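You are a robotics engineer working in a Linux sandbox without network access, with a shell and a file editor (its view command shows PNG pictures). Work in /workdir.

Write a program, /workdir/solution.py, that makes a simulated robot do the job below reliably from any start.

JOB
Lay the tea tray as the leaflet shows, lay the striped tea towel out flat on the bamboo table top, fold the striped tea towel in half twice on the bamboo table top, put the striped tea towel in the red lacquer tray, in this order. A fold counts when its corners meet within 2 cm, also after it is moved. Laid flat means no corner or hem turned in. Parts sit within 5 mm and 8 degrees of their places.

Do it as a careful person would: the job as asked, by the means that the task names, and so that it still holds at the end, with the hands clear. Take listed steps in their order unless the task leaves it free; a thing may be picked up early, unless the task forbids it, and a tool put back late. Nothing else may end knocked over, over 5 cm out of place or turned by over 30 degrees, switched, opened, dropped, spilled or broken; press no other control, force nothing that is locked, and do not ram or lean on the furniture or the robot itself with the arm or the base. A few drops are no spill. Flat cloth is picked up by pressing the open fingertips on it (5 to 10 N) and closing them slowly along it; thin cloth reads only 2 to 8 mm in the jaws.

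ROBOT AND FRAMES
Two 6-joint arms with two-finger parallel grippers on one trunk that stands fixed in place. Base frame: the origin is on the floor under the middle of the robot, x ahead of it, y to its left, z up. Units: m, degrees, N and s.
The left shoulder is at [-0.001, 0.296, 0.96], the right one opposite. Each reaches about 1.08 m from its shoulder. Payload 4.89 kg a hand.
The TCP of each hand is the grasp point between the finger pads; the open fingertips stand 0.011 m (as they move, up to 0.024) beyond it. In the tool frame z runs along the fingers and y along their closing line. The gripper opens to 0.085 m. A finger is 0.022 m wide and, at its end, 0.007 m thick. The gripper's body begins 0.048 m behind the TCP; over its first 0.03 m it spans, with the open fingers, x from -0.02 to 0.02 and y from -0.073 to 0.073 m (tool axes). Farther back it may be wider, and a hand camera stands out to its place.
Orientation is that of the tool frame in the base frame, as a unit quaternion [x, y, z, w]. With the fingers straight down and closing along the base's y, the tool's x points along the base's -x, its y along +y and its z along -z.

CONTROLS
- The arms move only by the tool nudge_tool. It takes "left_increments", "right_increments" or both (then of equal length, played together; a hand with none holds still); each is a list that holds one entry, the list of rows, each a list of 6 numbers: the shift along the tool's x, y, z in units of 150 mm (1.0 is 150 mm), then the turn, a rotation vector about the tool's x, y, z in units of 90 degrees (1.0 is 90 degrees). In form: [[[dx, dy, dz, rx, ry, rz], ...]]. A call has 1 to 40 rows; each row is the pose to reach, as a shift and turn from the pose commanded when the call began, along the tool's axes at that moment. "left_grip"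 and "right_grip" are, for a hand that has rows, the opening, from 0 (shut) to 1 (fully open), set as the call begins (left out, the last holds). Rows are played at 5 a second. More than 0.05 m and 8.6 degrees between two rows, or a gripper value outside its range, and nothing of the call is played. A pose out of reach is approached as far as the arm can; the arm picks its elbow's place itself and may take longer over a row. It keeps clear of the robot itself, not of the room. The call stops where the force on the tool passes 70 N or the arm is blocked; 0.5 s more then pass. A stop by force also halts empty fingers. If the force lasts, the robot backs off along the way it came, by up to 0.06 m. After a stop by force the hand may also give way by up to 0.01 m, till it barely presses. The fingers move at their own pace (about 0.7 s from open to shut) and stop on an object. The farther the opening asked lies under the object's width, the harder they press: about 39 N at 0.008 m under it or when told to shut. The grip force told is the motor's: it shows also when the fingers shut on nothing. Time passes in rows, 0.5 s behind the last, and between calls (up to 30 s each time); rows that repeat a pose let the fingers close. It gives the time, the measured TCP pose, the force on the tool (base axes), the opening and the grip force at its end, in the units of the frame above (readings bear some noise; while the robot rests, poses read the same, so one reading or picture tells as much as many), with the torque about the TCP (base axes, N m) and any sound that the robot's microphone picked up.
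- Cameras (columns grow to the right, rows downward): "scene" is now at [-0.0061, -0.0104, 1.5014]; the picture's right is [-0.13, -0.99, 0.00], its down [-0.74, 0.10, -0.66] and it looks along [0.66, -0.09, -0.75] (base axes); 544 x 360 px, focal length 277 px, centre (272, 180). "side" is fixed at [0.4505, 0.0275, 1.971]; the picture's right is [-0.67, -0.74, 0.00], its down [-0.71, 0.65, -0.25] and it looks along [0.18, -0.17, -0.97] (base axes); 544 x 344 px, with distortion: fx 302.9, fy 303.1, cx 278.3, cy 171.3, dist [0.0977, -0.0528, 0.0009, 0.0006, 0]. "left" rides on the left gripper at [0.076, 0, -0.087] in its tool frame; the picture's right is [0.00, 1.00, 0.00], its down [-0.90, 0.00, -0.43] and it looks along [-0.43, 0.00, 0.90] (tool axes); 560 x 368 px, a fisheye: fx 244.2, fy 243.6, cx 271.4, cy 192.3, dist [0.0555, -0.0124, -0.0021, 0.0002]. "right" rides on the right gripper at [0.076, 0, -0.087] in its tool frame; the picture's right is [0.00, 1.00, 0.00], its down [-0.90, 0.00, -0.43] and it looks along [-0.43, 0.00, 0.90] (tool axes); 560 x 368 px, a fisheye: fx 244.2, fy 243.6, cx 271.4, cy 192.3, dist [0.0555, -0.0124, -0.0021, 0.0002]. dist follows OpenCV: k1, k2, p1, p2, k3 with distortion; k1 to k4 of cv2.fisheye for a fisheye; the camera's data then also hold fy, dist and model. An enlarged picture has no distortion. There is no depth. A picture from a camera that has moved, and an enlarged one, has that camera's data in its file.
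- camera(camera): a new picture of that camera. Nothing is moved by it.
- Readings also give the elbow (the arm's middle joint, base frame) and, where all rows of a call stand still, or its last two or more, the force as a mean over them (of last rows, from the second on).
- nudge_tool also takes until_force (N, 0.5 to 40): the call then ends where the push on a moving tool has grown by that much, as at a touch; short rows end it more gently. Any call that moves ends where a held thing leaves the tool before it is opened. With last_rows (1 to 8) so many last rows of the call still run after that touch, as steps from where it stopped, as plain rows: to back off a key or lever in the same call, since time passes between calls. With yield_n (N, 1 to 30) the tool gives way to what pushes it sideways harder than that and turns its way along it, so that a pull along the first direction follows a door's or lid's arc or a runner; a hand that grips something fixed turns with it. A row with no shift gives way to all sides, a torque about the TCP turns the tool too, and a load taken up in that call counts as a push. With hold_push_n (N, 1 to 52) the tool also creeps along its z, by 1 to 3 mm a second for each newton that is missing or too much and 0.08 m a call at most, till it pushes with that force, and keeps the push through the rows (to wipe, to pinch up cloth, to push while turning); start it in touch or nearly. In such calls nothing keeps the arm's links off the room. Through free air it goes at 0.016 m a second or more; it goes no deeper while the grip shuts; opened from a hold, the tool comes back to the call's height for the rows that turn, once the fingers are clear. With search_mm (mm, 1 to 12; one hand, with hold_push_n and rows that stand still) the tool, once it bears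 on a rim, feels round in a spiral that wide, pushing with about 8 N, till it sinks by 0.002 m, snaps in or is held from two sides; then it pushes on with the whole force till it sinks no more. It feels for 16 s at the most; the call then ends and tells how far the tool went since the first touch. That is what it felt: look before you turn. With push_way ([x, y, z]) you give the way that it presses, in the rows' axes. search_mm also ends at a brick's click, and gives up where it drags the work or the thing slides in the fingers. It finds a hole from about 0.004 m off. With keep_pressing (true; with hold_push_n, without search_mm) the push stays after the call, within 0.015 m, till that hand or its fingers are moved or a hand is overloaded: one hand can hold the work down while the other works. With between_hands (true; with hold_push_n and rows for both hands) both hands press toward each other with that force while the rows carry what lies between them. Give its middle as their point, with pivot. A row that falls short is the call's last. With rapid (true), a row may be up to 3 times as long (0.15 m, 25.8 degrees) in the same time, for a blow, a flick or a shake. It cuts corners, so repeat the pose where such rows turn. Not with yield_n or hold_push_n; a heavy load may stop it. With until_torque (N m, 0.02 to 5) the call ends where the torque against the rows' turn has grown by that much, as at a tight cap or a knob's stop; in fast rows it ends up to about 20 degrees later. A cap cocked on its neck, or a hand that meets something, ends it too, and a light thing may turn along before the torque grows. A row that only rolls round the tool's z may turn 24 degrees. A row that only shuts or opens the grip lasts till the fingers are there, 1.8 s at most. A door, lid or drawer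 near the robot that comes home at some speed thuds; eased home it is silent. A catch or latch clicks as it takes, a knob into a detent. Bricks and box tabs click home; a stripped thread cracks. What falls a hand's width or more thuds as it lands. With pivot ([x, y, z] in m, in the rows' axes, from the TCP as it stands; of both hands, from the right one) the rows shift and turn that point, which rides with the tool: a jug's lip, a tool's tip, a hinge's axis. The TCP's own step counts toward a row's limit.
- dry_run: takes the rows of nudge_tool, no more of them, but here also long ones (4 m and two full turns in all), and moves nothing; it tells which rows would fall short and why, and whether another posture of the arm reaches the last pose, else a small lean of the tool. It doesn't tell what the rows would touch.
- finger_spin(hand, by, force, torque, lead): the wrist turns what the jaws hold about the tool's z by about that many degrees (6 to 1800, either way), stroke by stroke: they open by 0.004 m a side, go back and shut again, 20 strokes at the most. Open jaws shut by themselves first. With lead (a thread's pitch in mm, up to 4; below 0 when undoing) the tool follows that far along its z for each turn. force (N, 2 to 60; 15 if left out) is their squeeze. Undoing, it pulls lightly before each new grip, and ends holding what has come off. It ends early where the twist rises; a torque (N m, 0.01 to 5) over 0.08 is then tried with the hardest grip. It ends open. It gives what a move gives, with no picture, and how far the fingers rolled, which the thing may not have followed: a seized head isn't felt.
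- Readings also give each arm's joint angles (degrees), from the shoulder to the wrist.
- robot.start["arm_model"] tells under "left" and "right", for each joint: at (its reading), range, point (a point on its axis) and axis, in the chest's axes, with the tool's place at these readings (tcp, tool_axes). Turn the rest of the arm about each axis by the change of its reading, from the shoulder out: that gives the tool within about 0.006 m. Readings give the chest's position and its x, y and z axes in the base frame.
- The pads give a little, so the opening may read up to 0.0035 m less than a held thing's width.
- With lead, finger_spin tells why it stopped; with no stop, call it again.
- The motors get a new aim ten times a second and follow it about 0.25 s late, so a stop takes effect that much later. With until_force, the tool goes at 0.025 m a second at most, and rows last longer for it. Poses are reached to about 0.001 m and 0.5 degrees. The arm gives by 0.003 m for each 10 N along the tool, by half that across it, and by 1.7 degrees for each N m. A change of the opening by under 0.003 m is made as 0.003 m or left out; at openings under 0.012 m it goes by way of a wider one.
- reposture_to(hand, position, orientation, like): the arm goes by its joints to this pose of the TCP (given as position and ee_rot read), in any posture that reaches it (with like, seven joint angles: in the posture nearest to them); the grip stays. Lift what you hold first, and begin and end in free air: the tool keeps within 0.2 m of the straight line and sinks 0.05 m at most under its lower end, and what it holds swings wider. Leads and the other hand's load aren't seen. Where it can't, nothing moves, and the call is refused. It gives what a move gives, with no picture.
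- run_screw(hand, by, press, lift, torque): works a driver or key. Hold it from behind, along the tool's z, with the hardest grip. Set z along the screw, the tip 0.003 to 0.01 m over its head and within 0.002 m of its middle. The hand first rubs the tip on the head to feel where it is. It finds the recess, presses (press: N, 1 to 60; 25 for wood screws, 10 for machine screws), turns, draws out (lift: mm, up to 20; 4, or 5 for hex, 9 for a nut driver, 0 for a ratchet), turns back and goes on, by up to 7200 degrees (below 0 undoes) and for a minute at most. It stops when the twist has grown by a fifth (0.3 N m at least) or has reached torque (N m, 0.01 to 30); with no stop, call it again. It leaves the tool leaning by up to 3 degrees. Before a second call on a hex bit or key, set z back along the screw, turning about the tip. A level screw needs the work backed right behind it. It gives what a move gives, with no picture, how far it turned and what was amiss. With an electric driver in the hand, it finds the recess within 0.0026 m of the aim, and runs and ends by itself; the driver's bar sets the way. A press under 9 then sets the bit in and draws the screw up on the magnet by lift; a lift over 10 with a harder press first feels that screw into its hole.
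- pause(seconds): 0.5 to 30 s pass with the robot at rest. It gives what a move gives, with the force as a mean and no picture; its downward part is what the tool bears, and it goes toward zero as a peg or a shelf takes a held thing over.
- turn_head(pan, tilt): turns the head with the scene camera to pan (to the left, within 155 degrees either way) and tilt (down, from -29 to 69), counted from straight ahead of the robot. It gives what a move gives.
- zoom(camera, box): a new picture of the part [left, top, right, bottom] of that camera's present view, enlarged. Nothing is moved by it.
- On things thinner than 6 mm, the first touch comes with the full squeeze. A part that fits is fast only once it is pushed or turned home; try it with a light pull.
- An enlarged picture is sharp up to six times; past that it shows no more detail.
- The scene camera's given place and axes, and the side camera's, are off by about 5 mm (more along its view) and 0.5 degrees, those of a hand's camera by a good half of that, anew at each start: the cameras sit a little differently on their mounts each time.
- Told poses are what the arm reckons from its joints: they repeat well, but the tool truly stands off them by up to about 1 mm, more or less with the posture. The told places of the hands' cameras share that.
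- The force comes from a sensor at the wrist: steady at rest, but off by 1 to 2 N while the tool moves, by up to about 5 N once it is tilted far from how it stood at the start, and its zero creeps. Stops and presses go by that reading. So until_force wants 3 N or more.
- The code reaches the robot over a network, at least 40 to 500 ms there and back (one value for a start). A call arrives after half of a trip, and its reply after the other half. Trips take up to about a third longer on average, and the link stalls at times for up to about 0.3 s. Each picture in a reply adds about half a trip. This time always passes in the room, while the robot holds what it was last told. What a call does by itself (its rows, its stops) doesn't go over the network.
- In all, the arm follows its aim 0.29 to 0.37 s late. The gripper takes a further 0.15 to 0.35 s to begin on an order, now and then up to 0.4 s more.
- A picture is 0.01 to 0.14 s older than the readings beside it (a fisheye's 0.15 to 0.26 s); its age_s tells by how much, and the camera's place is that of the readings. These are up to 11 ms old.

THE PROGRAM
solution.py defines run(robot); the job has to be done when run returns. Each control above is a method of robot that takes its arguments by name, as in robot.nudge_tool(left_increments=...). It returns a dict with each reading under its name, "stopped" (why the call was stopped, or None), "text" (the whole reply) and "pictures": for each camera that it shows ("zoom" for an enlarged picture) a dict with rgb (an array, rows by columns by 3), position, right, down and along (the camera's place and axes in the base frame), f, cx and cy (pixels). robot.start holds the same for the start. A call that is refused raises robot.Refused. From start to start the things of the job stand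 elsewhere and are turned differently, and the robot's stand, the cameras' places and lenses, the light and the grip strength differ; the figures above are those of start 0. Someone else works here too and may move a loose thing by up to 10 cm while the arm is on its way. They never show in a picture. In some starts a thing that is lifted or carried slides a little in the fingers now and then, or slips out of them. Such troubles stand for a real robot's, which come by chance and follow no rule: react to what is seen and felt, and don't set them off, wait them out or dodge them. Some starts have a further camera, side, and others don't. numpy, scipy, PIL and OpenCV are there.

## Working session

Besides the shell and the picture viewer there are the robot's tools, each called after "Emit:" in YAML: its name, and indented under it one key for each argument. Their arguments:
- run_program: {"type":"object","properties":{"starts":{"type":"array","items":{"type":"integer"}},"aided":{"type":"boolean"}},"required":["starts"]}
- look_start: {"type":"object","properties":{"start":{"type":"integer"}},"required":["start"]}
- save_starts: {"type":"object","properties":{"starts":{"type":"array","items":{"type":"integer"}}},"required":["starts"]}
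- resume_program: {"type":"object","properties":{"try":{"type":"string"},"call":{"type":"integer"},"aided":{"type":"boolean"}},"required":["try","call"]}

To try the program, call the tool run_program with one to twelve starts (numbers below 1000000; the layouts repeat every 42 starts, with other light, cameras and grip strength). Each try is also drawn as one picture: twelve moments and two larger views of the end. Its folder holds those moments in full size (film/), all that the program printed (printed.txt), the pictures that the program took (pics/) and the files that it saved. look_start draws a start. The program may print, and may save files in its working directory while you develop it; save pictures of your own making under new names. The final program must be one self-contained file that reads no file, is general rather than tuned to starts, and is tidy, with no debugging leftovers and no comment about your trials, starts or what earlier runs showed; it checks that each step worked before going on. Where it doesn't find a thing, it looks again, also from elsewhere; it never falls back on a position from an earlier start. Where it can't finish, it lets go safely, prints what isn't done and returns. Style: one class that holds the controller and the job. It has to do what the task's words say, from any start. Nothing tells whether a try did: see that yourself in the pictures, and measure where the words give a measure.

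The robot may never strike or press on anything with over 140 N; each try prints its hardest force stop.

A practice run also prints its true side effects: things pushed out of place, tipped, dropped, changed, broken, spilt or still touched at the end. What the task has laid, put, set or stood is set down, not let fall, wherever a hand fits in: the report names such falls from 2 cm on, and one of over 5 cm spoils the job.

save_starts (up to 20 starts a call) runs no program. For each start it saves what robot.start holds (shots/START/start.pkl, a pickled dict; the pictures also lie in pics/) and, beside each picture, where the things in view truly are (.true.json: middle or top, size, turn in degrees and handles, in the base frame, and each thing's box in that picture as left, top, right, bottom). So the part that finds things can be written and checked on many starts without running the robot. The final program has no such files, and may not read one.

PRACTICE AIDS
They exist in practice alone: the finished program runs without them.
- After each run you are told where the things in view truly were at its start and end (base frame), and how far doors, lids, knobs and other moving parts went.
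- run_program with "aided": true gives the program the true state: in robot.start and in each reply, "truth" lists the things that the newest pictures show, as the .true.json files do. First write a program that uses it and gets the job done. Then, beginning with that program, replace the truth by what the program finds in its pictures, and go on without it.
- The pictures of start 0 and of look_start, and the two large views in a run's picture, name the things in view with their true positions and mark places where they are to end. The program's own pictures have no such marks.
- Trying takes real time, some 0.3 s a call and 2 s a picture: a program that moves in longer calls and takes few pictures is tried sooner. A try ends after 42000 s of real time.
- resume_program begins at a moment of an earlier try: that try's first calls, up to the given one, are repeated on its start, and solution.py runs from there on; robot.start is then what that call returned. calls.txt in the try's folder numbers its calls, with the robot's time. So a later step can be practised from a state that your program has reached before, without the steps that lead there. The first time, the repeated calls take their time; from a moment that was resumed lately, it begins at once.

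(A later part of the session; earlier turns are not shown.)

```bash
cd /workdir; cp -r src src_068; wc -l src/*.py
```

```text
   74 src/00_head.py
  144 src/10_geom.py
  155 src/20_vision.py
  197 src/25_teavision.py
  190 src/30_clothvision.py
  158 src/40_ctrl.py
  319 src/50_tea.py
  524 src/60_cloth.py
    4 src/90_run.py
 1765 total
```

```bash
cd /workdir; cat src/00_head.py; cat src/90_run.py
```

```text
"""Lay the tea tray, then spread the tea towel, fold it twice and put it in the red tray."""
import contextlib

import cv2
import numpy as np
from scipy import ndimage, optimize
from scipy.spatial.transform import Rotation

X, Y, Z = np.eye(3)
HANDS = ("left", "right")
OTHER = {"left": "right", "right": "left"}
SIDE = {"left": 1, "right": -1}
OPEN = 0.085
JOINT_MARGINS = np.array([(3, -3), (3, -3), (18, -5.5), (3, -3), (3, -3), (3, -3)])
TABLE = 0.74
LINK_RADII = np.array([0.07, 0.063, 0.055, 0.05])
WALL_MARGIN = 0.012
# The wrist has to stay ahead of this x or above this z, or it meets the trunk.
TRUNK = (0.25, 0.865)
SHOULDER_ROOM = 0.35
# A colour channel is overexposed above this value.
GLARE = 245

# The tea set. The tray's axes: x along its length toward the cups, y to the left of that.
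TRAY_HALF, TRAY_TOP, RECESS_FLOOR = np.array([0.1125, 0.07]), 0.023, 0.018
RECESSES = np.array([(-0.0565, 0.0), (0.0495, -0.026), (0.018, 0.0335), (0.0805, 0.0335)])
RECESS_RADII = (0.0268, 0.0165, 0.0165, 0.0165)
# ring: radius and height of the edge that a part is measured by; grip: width and height of the place
# where it is held; low: how far down on it the fingers come; play: the room it has in its seat.
PARTS = {
    "teapot": {"radius": 0.033, "height": 0.055, "ring": (0.0204, 0.055), "grip": (0.066, 0.030),
               "low": 0.013, "play": 0.004},
    "lid": {"radius": 0.0245, "height": 0.028, "ring": (0.0248, 0.007), "grip": (0.0146, 0.025),
            "low": 0.015, "play": 0.002},
    "cup": {"radius": 0.025, "height": 0.033, "ring": (0.0252, 0.033), "grip": (0.049, 0.032),
            "low": 0.013, "play": 0.003},
}
# Spout and handle as chains of balls: distance from the pot's axis, height, radius.
SPOUT = np.array([(32, 24, 6.5), (47, 30, 5.2), (56, 50, 3.5)]) / 1000
HANDLE = np.array([(-30, 41, 3.7), (-46, 44, 3.7), (-54, 39, 3.7), (-55, 28, 3.7),
                   (-50, 21, 3.7), (-33, 18, 3.7)]) / 1000
LID_SEAT = 0.048
# The leaflet's order: each part with its recess and its height over the table.
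PLACES = (("teapot", 0, RECESS_FLOOR), ("lid", 0, RECESS_FLOOR + LID_SEAT),
          ("cup", 1, RECESS_FLOOR), ("cup", 2, RECESS_FLOOR), ("cup", 3, RECESS_FLOOR))
MAP_STEP = 0.0025
TRAVEL = TABLE + 0.15
GRIP_PLAY = 0.015
HOVER = 0.016
LEFT_REST = np.array([0.5, 0.25, 1.05, 0, 0, 0])

# The towel: length and width, and the openings that pinch it up and that start a fold.
TOWEL = np.array([0.355, 0.298])
HALVED, QUARTERED = TOWEL / (2, 1), TOWEL / 2
PINCH, CREASE = 0.042, 0.035
# How far an end juts over the table's edge; heading and lean of the fingers that take it; their yaw once it is turned.
JUT, SCOOP, TURNED = 0.025, {"left": (-86, 40), "right": (87, 45)}, {"left": -5, "right": -163}
# The way of a finger under that end: how far inside the corner, how high over the table, how open the jaws are.
SCOOPING = ((-0.008, 0, 1), (-0.008, -0.033, 1), (0.023, -0.033, 1), (0.023, -0.006, 1),
            (0.021, -0.004, 0.7), (0.02, -0.002, 0.42), (0.019, 0.001, 0.2), (0.02, 0.005, 0))
# The way of an end that is turned over: its share of the towel's length, its height, its share of the roll,
# how far each hand gives way to the other and how much more it leans, since a taut or twisted hem throws a pleat.
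PAGE = ((0.06, 0.045, 0.1, 0.002, 12), (0.3, 0.1, 0.4, 0.004, 25), (0.5, 0.115, 0.55, 0.005, 27),
        (0.7, 0.09, 0.7, 0.004, 25), (0.95, 0.025, 0.95, 0.003, 5), (1, 0, 1, 0.001, 0))
# The folded towel, drawn by a corner, swings about a point this far behind the fingers.
TRAILING = 0.125
# How far to the right each hand goes while it lays the towel down alone.
STREAK = {"left": 0.15, "right": 0.29}
VIEW_STEP = 0.0015
# After so many seconds the towel isn't begun anew.
PATIENCE = 3600
RED_TRAY, RED_FLOOR, RED_RIM = np.array([0.245, 0.215]), 0.004, 0.018
# The stages of the way along which cloth is laid out, and the fingers' lean at its end.
LAYING, BRUSH = np.array([0, 0.1, 0.25, 0.45, 0.65, 0.85, 1]), 35


def run(robot):
    TeaJob(robot).work()
```

```bash
cd /workdir; sed -n 1,420p src/60_cloth.py
```

```text
    # ---------------------------------------------------------------- handling cloth

    def rest(self, hand):
        spot = vec(self.front + 0.05, self.wall + 0.54 + 0.35 * SIDE[hand], 1.0)
        if norm(self.tip(hand) - spot) > 0.03:
            self.travel({hand: self.leaned(hand, spot)})

    def look_down(self, centre, height, radius):
        """An enlarged picture of a spot on the table, from the right camera that high over it."""
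        self.rest("left")
        spot = vec(centre[0] + 0.076 - 0.1 * height, centre[1], TABLE + height - 0.1)
        self.travel({"right": self.leaned("right", spot)}, TABLE + 0.11, grip=OPEN)
        return self.look("right", vec(centre, TABLE), radius)

    def survey(self):
        """The towel as it lies; if it isn't on the free strip, it is sought round about."""
        for x, y in ((0.2, 0.03), (0.25, 0.22), (0.3, -0.15), (0.1, 0.1)):
            centre = vec(self.front + x, self.lane + y)
            view = towel_view(self.look_down(centre, 0.47, 0.31), centre, 0.31, self.front, self.back)
            if covered(view) > 0.08:
                return view
        raise RuntimeError("the towel was not found")

    def find_red_tray(self):
        """Finds the red tray, and the middle of the free strip between it and the tea tray."""
        for x, y in ((0.22, 0.68), (0.15, 0.66), (0.3, 0.68), (0.22, 0.6)):
            centre = vec(self.front + x, self.wall + y)
            found = find_red_tray(self.look_down(centre, 0.45, 0.31), centre)
            if found:
                middle, turn = self.red_tray = found
                self.lane = (self.tray[1] + TRAY_HALF[0] + middle[1] - np.abs(towards(90 - turn)) @ RED_TRAY / 2) / 2
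                return found
        raise RuntimeError("the red tray was not found")

    def obstacles(self):
        """How high things stand that the fingers must keep off; beyond the table's edge they can't press."""
        points = map_points()
        rim = np.abs(depth_in(self.red_tray, points) - 0.003) < 0.003
        low = np.maximum(RED_RIM * rim, 0.004 * (points[..., 0] < self.front - 0.012))
        return widened(np.maximum(self.fixtures(), TABLE + low), 0.007)

    def pinch_pose(self, hand, spot, ridge, yaw=0.0, tilt=0.0, opening=PINCH, askew=0):
        """The pose that pinches up a ridge with that heading, as near to a yaw and a tilt as can be, or None."""
        ground, yaw = self.obstacles(), yaw + wrap(ridge - yaw, 180)
        swept = np.vstack([hand_hull(width) for width in np.linspace(0, opening, 3)])
        changes = [(turn, more) for turn in range(-askew, askew + 1, 15) for more in range(-40, 41, 10)
                   if abs(tilt + more) < 46 and abs(yaw + turn) < 170]
        for turn, more in sorted(changes, key=lambda change: np.hypot(1.5 * change[0], change[1])):
            lean = towards(yaw + turn) * (tilt + more)
            place = spot + towards(ridge) * 0.012 * abs(turn) / 45 + 0.008 * unit(lean)
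            p = tip_pose(vec(place, TABLE + 0.002), yaw + turn, lean, opening)
            hull = p[:3] + swept @ axes(p).T
            if (hull[:, 2] > map_height(ground, hull)).all() and self.possible(hand, above(p, 0.03), opening):
                return p
        return None

    def corner_pose(self, hand, tip, along, inward, yaw):
        """The pose that pinches a ridge along one hem of a corner, or else in some other way."""
        for ridge, across in ((along, inward), (inward, along)):
            p = self.pinch_pose(hand, tip + 0.018 * ridge + 0.03 * across, heading(ridge), yaw)
            if p is not None:
                return p
        return self.end_pose(hand, tip, unit(along + inward), yaw)

    def end_pose(self, hand, tip, inward, yaw):
        """The pose that gathers up an end of the towel, whatever its shape."""
        return self.pinch_pose(hand, tip + 0.028 * inward, heading(inward), yaw, 10, askew=45)

    def can_take(self, poses):
        return all(p is not None for p in poses.values()) and self.gap_between(poses) > 0.015

    def hover(self, poses, opening):
        if any(p is None for p in poses.values()):
            raise RuntimeError("the towel lies where the fingers can't get at it")
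        self.travel({h: above(p, 0.03) for h, p in poses.items()}, TABLE + 0.1, grip=opening)

    def press(self, poses, force, **how):
        self.move({h: [above(p, 0.002)] for h, p in poses.items()}, speed=0.05)
        self.set_grip(poses, None, hold=6, hold_push_n=force, **how)

    def lift_off(self, hands, by=0.05 * Z, speed=0.1):
        self.move({h: [self.in_reach(h, self.shifted(h, by))] for h in hands}, speed)

    def ease_off(self, hands):
        """Lifts fingertips that have pressed on cloth, slowly, so that it doesn't cling to them."""
        self.lift_off(hands, 0.014 * Z, speed=0.007)
        self.lift_off(hands, 0.03 * Z)

    def let_go(self, hands):
        self.set_grip(hands, 0.05, hold=4)
        self.lift_off(hands)

    def pinch(self, poses, opening=PINCH):
        """Presses the open fingertips on the cloth, shuts them along it and lifts it a little.
        A hand that gets none tries again; if one loses it, it is laid back."""
        self.hover(poses, opening)
        empty = poses
        for _ in range(2):
            self.press(empty, 8)
            self.set_grip(empty, 0, hold=5, hold_push_n=8)
            empty = {h: p for h, p in empty.items() if h not in self.holding()}
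            if not empty:
                self.lift_off(poses, speed=0.12)
                break
            self.move({h: [above(p, 0.012)] for h, p in empty.items()}, speed=0.05, hold=1)
            self.set_grip(empty, opening, hold=3)
        if set(poses) <= set(self.holding()):
            return
        self.move({h: [above(p, 0.012)] for h, p in poses.items()}, speed=0.05, hold=1)
        self.let_go(poses)
        raise RuntimeError("the fingers got no hold of the towel")

    def holding(self):
        return [h for h in HANDS if 0.0008 < self.opening(h) < 0.018]

    def carry(self, paths, speed=0.2, **how):
        stopped = self.move(paths, speed, **how)
        if set(paths) - set(self.holding()):
            raise RuntimeError("the towel has left the fingers")
        if stopped and "until_force" not in how:
            raise RuntimeError(f"the towel was held up ({stopped})")

    def side_by_side(self, track, span, yaws):
        return {h: [self.leaned(h, spot + SIDE[h] * span / 2 * Y, yaws[h], opening=0) for spot in track] for h in HANDS}

    def hang_taut(self, spot, longest, yaws):
        """Lifts the towel between both hands and draws it taut; tells how far apart they then are."""
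        apart = self.tip("left") - self.tip("right")
        span = np.clip(norm(apart), 0.14, longest) - 0.015
        halfway = (apart + span * Y) / 2
        bulge = pose((span * unit(halfway) - halfway) / 2)
        self.carry({h: [(self.at(h) + end) / 2 + SIDE[h] * bulge, end]
                    for h, (end,) in self.side_by_side([spot], span, yaws).items()}, hold=2)
        self.carry(self.side_by_side([spot], longest, yaws), speed=0.008 + (longest - span) / 25, until_force=3.5)
        return self.tip("left")[1] - self.tip("right")[1] - 0.005

    def put_towel_down(self):
        """Lays whatever hangs in the fingers in a streak on the free strip, and lets go."""
        hands = self.holding()
        if not hands:
            return
        for hand in set(HANDS) - set(hands):
            self.let_go([hand])
            self.rest(hand)
        middle = np.mean([self.tip(h) for h in hands], axis=0)
        depth = min(0.26, 0.71 - self.front) if "left" in hands else 0.26
        streak = -vec(depth, STREAK[hands[0]] if len(hands) == 1 else 0, 0)
        end = vec(self.front + 0.11, self.lane + 0.56 * streak[1], TABLE + 0.015)
        track = laying_track(end, unit(streak), norm(streak), 0)
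        lifted = [vec(spot[:2], TABLE + (0.48 if len(hands) == 1 else 0.35)) for spot in (middle, track[0])]
        self.move({h: [self.leaned(h, spot + (self.tip(h) - middle) * (1, 1, 0), self.at(h)[3], opening=0)
                       for spot in (*lifted, *track)] for h in hands}, speed=0.15)
        self.let_go(hands)

    def recover(self, trouble):
        """Frees the hands after a step has failed, and looks for the red tray unless the towel hides it."""
        print(f"Taking the towel anew: {trouble}.")
        self.put_towel_down()
        with contextlib.suppress(RuntimeError):
            self.find_red_tray()

    # ---------------------------------------------------------------- spreading the towel

    def spread_towel(self, lying):
        """Looks at the towel and works on it, again and again till it lies flat; gives its corners."""
        done = [lying]
        for _ in range(30):
            view = self.survey()
            sheet = lies_as(view, TOWEL, 0.012, 0.035)
            gaps = np.zeros(4) if sheet is None else corner_gaps(view, sheet)
            curled = np.flatnonzero(gaps > (max(0.0077, 0.0005 * len(done)) if done[-1] == "stroked" else 0.0052))
            if sheet is not None and len(curled) == 0:
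                return sheet
            try:
                if done[-1] == "doubled":
                    self.put_leaflet_back(view)
                if len(curled) and done[-1] != "stroked":
                    done.append("stroked")
                    for k in curled:
                        self.stroke_out(sheet, k, gaps[k])
                else:
                    done.append(self.open_further(view, done, turn_over=len(curled) > 0))
            except RuntimeError as trouble:
                done.append("shaken")
                self.recover(trouble)
        raise RuntimeError("the towel would not lie flat")

    def put_leaflet_back(self, view):
        """If the towel has dragged the leaflet into the free strip, pushes its foot back to where it stood."""
        paper = view["points"][view["paper"] & (view["points"][..., 1] > self.lane - 0.13)]
        if paper[:, 0].min(initial=np.inf) > self.back - 0.025:
            return
        foot = paper[paper[:, 0].argmin()]
        start, end = (self.leaned("right", vec(x, foot[1] - 0.025, TABLE + 0.006), opening=0)
                      for x in (foot[0] - 0.03, self.back - 0.008))
        self.hover({"right": start}, 0)
        self.go("right", start, end, until_force=8)
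        self.lift_off(["right"], 0.04 * (Z - X))

    def open_further(self, view, done, turn_over):
        """Takes the towel by the best hold that it offers and lays it anew; tells how it was laid.
        The edge that trailed last is the cleanest; taken by its near edge, the towel is drawn in face down."""
        drawn = done[-1] == "drawn"
        ends = edge_ends(view, -X if drawn or turn_over else X) if lies_open(view) else None
        whole = ends and norm(ends["left"][0] - ends["right"][0]) > TOWEL[1] - (0.05 if drawn else 0.025)
        if whole and drawn:
            self.lay_flat(self.take_edge(ends))
            return "flat"
        if whole and done[-5:].count("flat") < 2:
            yaws = self.take_edge(ends)
        else:
            yaws = done[-1] == "doubled" and self.take_short_edge(view)
        if yaws:
            self.draw_over_edge(yaws)
            return "drawn"
        if done[-1] == "doubled":
            ends_free = covered(view) > 0.56 and done[-2] != "doubled"
        else:
            ends_free = (done[-1] in ("heaped", "drawn") or done[-4:] == 2 * ["shaken", "trailed"]
                         or extent(view) > (0.38 if done[-1] == "folded" else 0.34))
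        if ends_free and self.take_ends(view, slant=(0, 0.15, -0.15)[done.count("doubled") % 3]):
            self.lay_doubled()
            return "doubled"
        trailed = done[-1] in ("doubled", "shaken")
        if trailed:
            self.take_outermost(view, 45 if done[-1] == "shaken" else 90 * (-1) ** len(done), 0.01)
        else:
            self.take_top_layer(view)
        self.put_towel_down()
        return "trailed" if trailed else "shaken"

    def take_outermost(self, view, way, inset):
        """Pinches the towel with one hand, as far out toward a heading as can be, that far inside its outline."""
        depth = VIEW_STEP * ndimage.distance_transform_edt(view["towel"])
        cloth = view["points"][depth > min(inset, 0.8 * depth.max())][:, :2]
        for spot in cloth[np.argsort(-cloth @ towards(way))][::150]:
            hand = "left" if spot[1] > self.lane + (0.23 if spot[0] < self.front + 0.15 else 0.15) else "right"
            p = self.pinch_pose(hand, spot, way, askew=90)
            if p is not None:
                self.rest(OTHER[hand])
                self.pinch({hand: p})
                return hand
        raise RuntimeError("the towel lies where it can't be pinched")

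    def take_top_layer(self, view):
        """Pinches one layer alone if it can, so that the folds fall open when it is lifted."""
        for way in (135, 45, -45) if covered(view) > 0.4 else (45, 135, -45):
            if self.holding():
                self.let_go(self.holding())
            if self.opening(self.take_outermost(view, way, 0.035)) < 0.0028:
                return

    def take_ends(self, view, slant):
        """Pinches two ends of the towel that lie far apart, whatever its shape; tells whether it could.
        The slant favours one diagonal, so that a hem that was caught doubled hangs free the next time."""
        line, own = outline(view)
        line = line[own & (line[:, 0] > self.front + 0.015)]
        if len(line) == 0:
            return False
        pairs = [{h: end_of(view, line, SIDE[h] * towards(way)) for h in HANDS} for way in range(30, 166, 15)]
        spans = np.array([ends["left"][0] - ends["right"][0] for ends in pairs])
        for k in np.argsort(slant * spans[:, 0] - norm(spans), kind="stable"):
            turn = wrap(heading(spans[k]) - 90)
            poses = {h: self.end_pose(h, *pairs[k][h], np.clip(turn - 75 * SIDE[h], -100, 100)) for h in HANDS}
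            if abs(turn) < 95 and self.can_take(poses):
                self.pinch(poses)
                return True
        return False

    def lay_doubled(self):
        """Lays the towel down doubled along the line between the hands, so that a corner trails."""
        yaws, depth = {h: -90 * SIDE[h] for h in HANDS}, TOWEL.prod() / norm(TOWEL)
        track = laying_track(vec(self.front + 0.07, self.lane, TABLE + 0.015), -X, depth, 0.05)
        span = self.hang_taut(track[0] + (-0.08, 0.06, 0.07), norm(TOWEL) - 0.05, yaws)
        # A wide span passes left of the tea tray, and ends right of a red tray that stands near the edge.
        back = np.interp(self.red_tray[0][0] - self.front, (0.22, 0.26), (2, 1))
        aside = max(span / 2 - 0.16, 0) * (1 - back * LAYING ** 2)
        self.carry(self.side_by_side(track + np.outer(aside, Y), span, yaws), speed=0.15)
        self.let_go(HANDS)

    def take_short_edge(self, view):
        """Pinches a corner and the far end of its short edge; gives the yaws that square it up, or None."""
        for hand, tip, along, inward, end in short_edges(view):
            turn = wrap(-90 * SIDE[hand] - heading(along))
            yaws = {h: np.clip(-45 * SIDE[h] - turn, -70, 70) for h in HANDS}
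            poses = {hand: self.corner_pose(hand, tip, inward, along, yaws[hand]),
                     OTHER[hand]: self.end_pose(OTHER[hand], *end, yaws[OTHER[hand]])}
            if abs(turn) < 110 and self.can_take(poses):
                self.pinch(poses)
                return {h: np.clip(p[3] + turn, -140, 140) for h, p in poses.items()}
        return None

    def take_edge(self, ends):
        """Pinches both corners of an edge; gives the hands' yaws that square it up."""
        poses = {h: self.corner_pose(h, *end, -89 * SIDE[h]) for h, end in ends.items()}
        self.pinch(poses)
        return {h: poses[h][3] + wrap(-90 * SIDE[h] - heading(end[1])) for h, end in ends.items()}

    def draw_over_edge(self, yaws):
        """Lets the towel hang in front of the table and draws it in over the edge, which smooths it."""
        edge = vec(self.front, self.lane, TABLE)
        span = self.hang_taut(edge + (0.1, 0, 0.37), TOWEL[1] - 0.03, yaws)
        track = edge + [(-0.05, 0, 0.36), (-0.05, 0, 0.15), (0.06, 0, 0.04), (0.2, 0, 0.025), (0.345, 0, 0.015)]
        self.carry(self.side_by_side(track, span, yaws), speed=0.15)
        self.let_go(HANDS)

    def lay_flat(self, yaws):
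        """Lays the towel out toward the robot, lets the held hem unroll over the table's edge and slides it in."""
        edge = vec(self.front, self.lane, TABLE)
        track = [*laying_track(edge + (0.04, 0, 0.02), -X, 0.3, 0.04), edge + (-0.008, 0, 0.018)]
        span = self.hang_taut(edge + (0.25, 0, 0.36), TOWEL[1] - 0.03, yaws)
        self.carry(self.side_by_side([track[0] + 0.03 * Z], span, yaws), speed=0.12, hold=3)
        self.carry(self.side_by_side(track, span, yaws), speed=0.15, hold=1)
        self.let_go(HANDS)
        poses = {h: self.leaned(h, edge + (0.34, 0.11 * SIDE[h], 0.001), -60 * SIDE[h], opening=0) - pose(0.09 * X)
                 for h in HANDS}
        self.hover(poses, 0)
        self.press(poses, 5)
        room = min(0.08, self.back - self.front - 0.318)
        self.move({h: [self.shifted(h, room * X)] for h in HANDS}, speed=0.05, hold=2, hold_push_n=5)
        self.ease_off(HANDS)

    def stroke_out(self, sheet, k, gap):
        """Strokes a curled corner outward with the shut fingertips, while the other hand holds the towel down."""
        hand, other = HANDS if k > 1 else HANDS[::-1]
        outward = unit(unit(sheet[k] - sheet[k - 1]) + unit(sheet[k] - sheet[k - 3]))
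        corner = self.leaned(hand, vec(sheet[k], TABLE + 0.0045), wrap(heading(outward) + 90, 180), opening=0)
        start, end = (corner - pose(vec(inside * outward, 0)) for inside in (0.022 + 2 * gap, 0.006))
        pin = self.leaned(other, vec(sheet[k - 2] + 0.06 * outward, TABLE + 0.001), -60 * SIDE[other], opening=0)
        self.hover({hand: start, other: pin}, 0)
        self.press({other: pin}, 7, keep_pressing=True)
        self.go(hand, start, speed=0.04, hold=2)
        self.go(hand, end, speed=0.02, hold=1)
        self.set_grip([hand], None, hold=6, hold_push_n=6)
        self.ease_off(HANDS)

    # ---------------------------------------------------------------- folding the towel

    def first_fold(self, sheet):
        """Pinches the towel at both ends of its middle line and lifts it till the halves hang together.
        They are drawn in over the table's edge, behind fingertips that lean like a brush."""
        ends = {"left": sheet[2:].mean(0) + (0.003, 0), "right": sheet[:2].mean(0) + (0.0025, 0)}
        ridge = unit(ends["left"] - ends["right"])
        self.pinch({h: self.pinch_pose(h, ends[h] - 0.02 * SIDE[h] * ridge, heading(ridge), -90 * SIDE[h], 0, CREASE)
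                    for h in HANDS}, CREASE)
        span, edge = norm(self.tip("left") - self.tip("right")) - 0.001, vec(self.front, self.lane, TABLE)
        track = ((0.18, 0.19, 0), (-0.06, 0.2, 0), (-0.06, 0.08, 0), (0.04, 0.035, 10), (0.12, 0.02, 25), (0.2, 0.006, BRUSH))
        paths = {h: [self.leaned(h, edge + (x, SIDE[h] * span / 2, z), -90 * SIDE[h], -lean * X[:2], 0)
                     for x, z, lean in track] for h in HANDS}
        self.carry({h: path[:2] for h, path in paths.items()}, speed=0.12, hold=3)
        self.carry({h: path[2:] for h, path in paths.items()}, speed=0.1)
        self.slip_off(HANDS, 0.03 * (Z + X))
        return self.folded(HALVED)

    def slide(self, spot, yaw, track):
        """Presses open fingertips on the towel at a spot, and leads them through places and turns.
        They hold it best when they stand upright."""
        track = np.vstack([vec(spot, 0), track])
        for hand, tilt in (("left", 0), ("right", 0), ("left", 10), ("left", 20)):
            path = [tip_pose(vec(x, y, TABLE + 0.005), yaw + turn, tilt * towards(yaw + turn), OPEN)
                    for x, y, turn in track]
            if all(self.possible(hand, above(p, 0.03)) for p in path):
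                break
        self.rest(OTHER[hand])
        self.hover({hand: path[0]}, OPEN)
        self.press({hand: path[0]}, 9)
        sunk = self.at(hand)[2] - path[0][2]
        self.go(hand, *(above(p, sunk) for p in path[1:]), speed=0.05, turn=25, hold=1, hold_push_n=9)
        self.ease_off([hand])

    def turn_to_edge(self, sheet, size, sense, side):
        """Gives the folded towel a quarter turn, and slides it till its near end juts over the table's edge.
        Yields its corners when it lies so; if that end is missed, it is slid there anew."""
        turn = 90 + 92 * sense - heading(sheet[2:].sum(0) - sheet[:2].sum(0))
        lengths = norm(sheet[[2, 3]] - sheet[[1, 0]])[::-sense, None]
        track = ((0.16, self.lane, 0.33), (0.18, self.lane, 0.67), (0.17, side, 1))
        self.slide(sheet.mean(0), -25 - 45 * sense, [(self.front + x, y, share * turn) for x, y, share in track])
        sheet = self.folded(size, slack=0.03)
        for tolerance in (0.005, 0.007, 0.01, 0.013):
            end, turn = sheet[[0, 3]].mean(0), 90 - heading(sheet[2] - sheet[1])
            self.slide(end + 0.07 * towards(-turn), -turn, [(self.front + 0.069 - JUT, side, turn)])
            sheet = self.jutting(size, lengths)
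            if np.abs(sheet[[0, 3], 0] + JUT - self.front).max() < tolerance:
                yield sheet
                sheet = self.jutting(size, lengths)
        raise RuntimeError("the towel's end could not be taken at the table's edge")

    def jutting(self, size, lengths):
        """The towel's corners at the table's edge. The near ones droop, so they are reckoned from the far ones."""
        sheet = self.folded(size, slack=0.04, blunt=0.04)
        sheet[[0, 3]] = sheet[[1, 2]] + lengths * unit(sheet[0] + sheet[3] - sheet[1] - sheet[2])
        return sheet

    def scoop_poses(self, hand, widest, side, best, leaning, lower=-1):
        """The poses that lead the lower finger down beside a jutting corner, under it, and up with it."""
        for lean, way in [(leaning - less, best - SIDE[hand] * off) for less in (0, 5) for off in range(0, 19, 2)]:
            # A hand that has to lean over the table keeps its knuckle above it.
            poses, deepest = [], -0.01 if abs(way) > 92 else -np.inf
            for inside, height, share in SCOOPING:
                spot, opening = vec(self.front, side - inside * SIDE[hand], TABLE + max(height, deepest)), share * widest
                p = pose(spot, way + 90 * lower, lean * towards(way))
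                p = p - pose(axes(p) @ (0, lower * opening / 2, fingertip(opening)))
                hull = p[:3] + hand_hull(opening) @ axes(p).T
                lowest = hull[hull[:, 2] < TABLE + 0.003]
                poses.append(p + pose((self.front - 0.002 - lowest[:, 0].max()) * X))
            if all(self.possible(hand, p, PINCH) for p in [above(poses[0], 0.06), *poses]):
                return poses
        raise RuntimeError(f"the {hand} hand can't reach under the towel's end")

    def scoop(self, corners, widest):
        """Takes jutting corners by their faces, and tells whether it got them all.
        One hand shuts before the other, which might else draw the cloth out of it."""
        poses = {h: self.scoop_poses(h, widest, *how) for h, how in corners.items()}
        self.travel({h: way[0] for h, way in poses.items()}, TABLE + 0.1, grip=widest)
        for hands, stage in [(poses, k) for k in range(1, 6)] + [([h], k) for h in poses for k in (6, 7)]:
            step, share = {h: [poses[h][stage]] for h in hands}, SCOOPING[stage][2]
            # Cloth that settles between the closing fingers may stop a move once.
            if all(self.move(step, 0.05, grip=share * widest, hold=1 if share else 3) for _ in range(2)):
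                raise RuntimeError("a hand was stopped at the table's edge")
```

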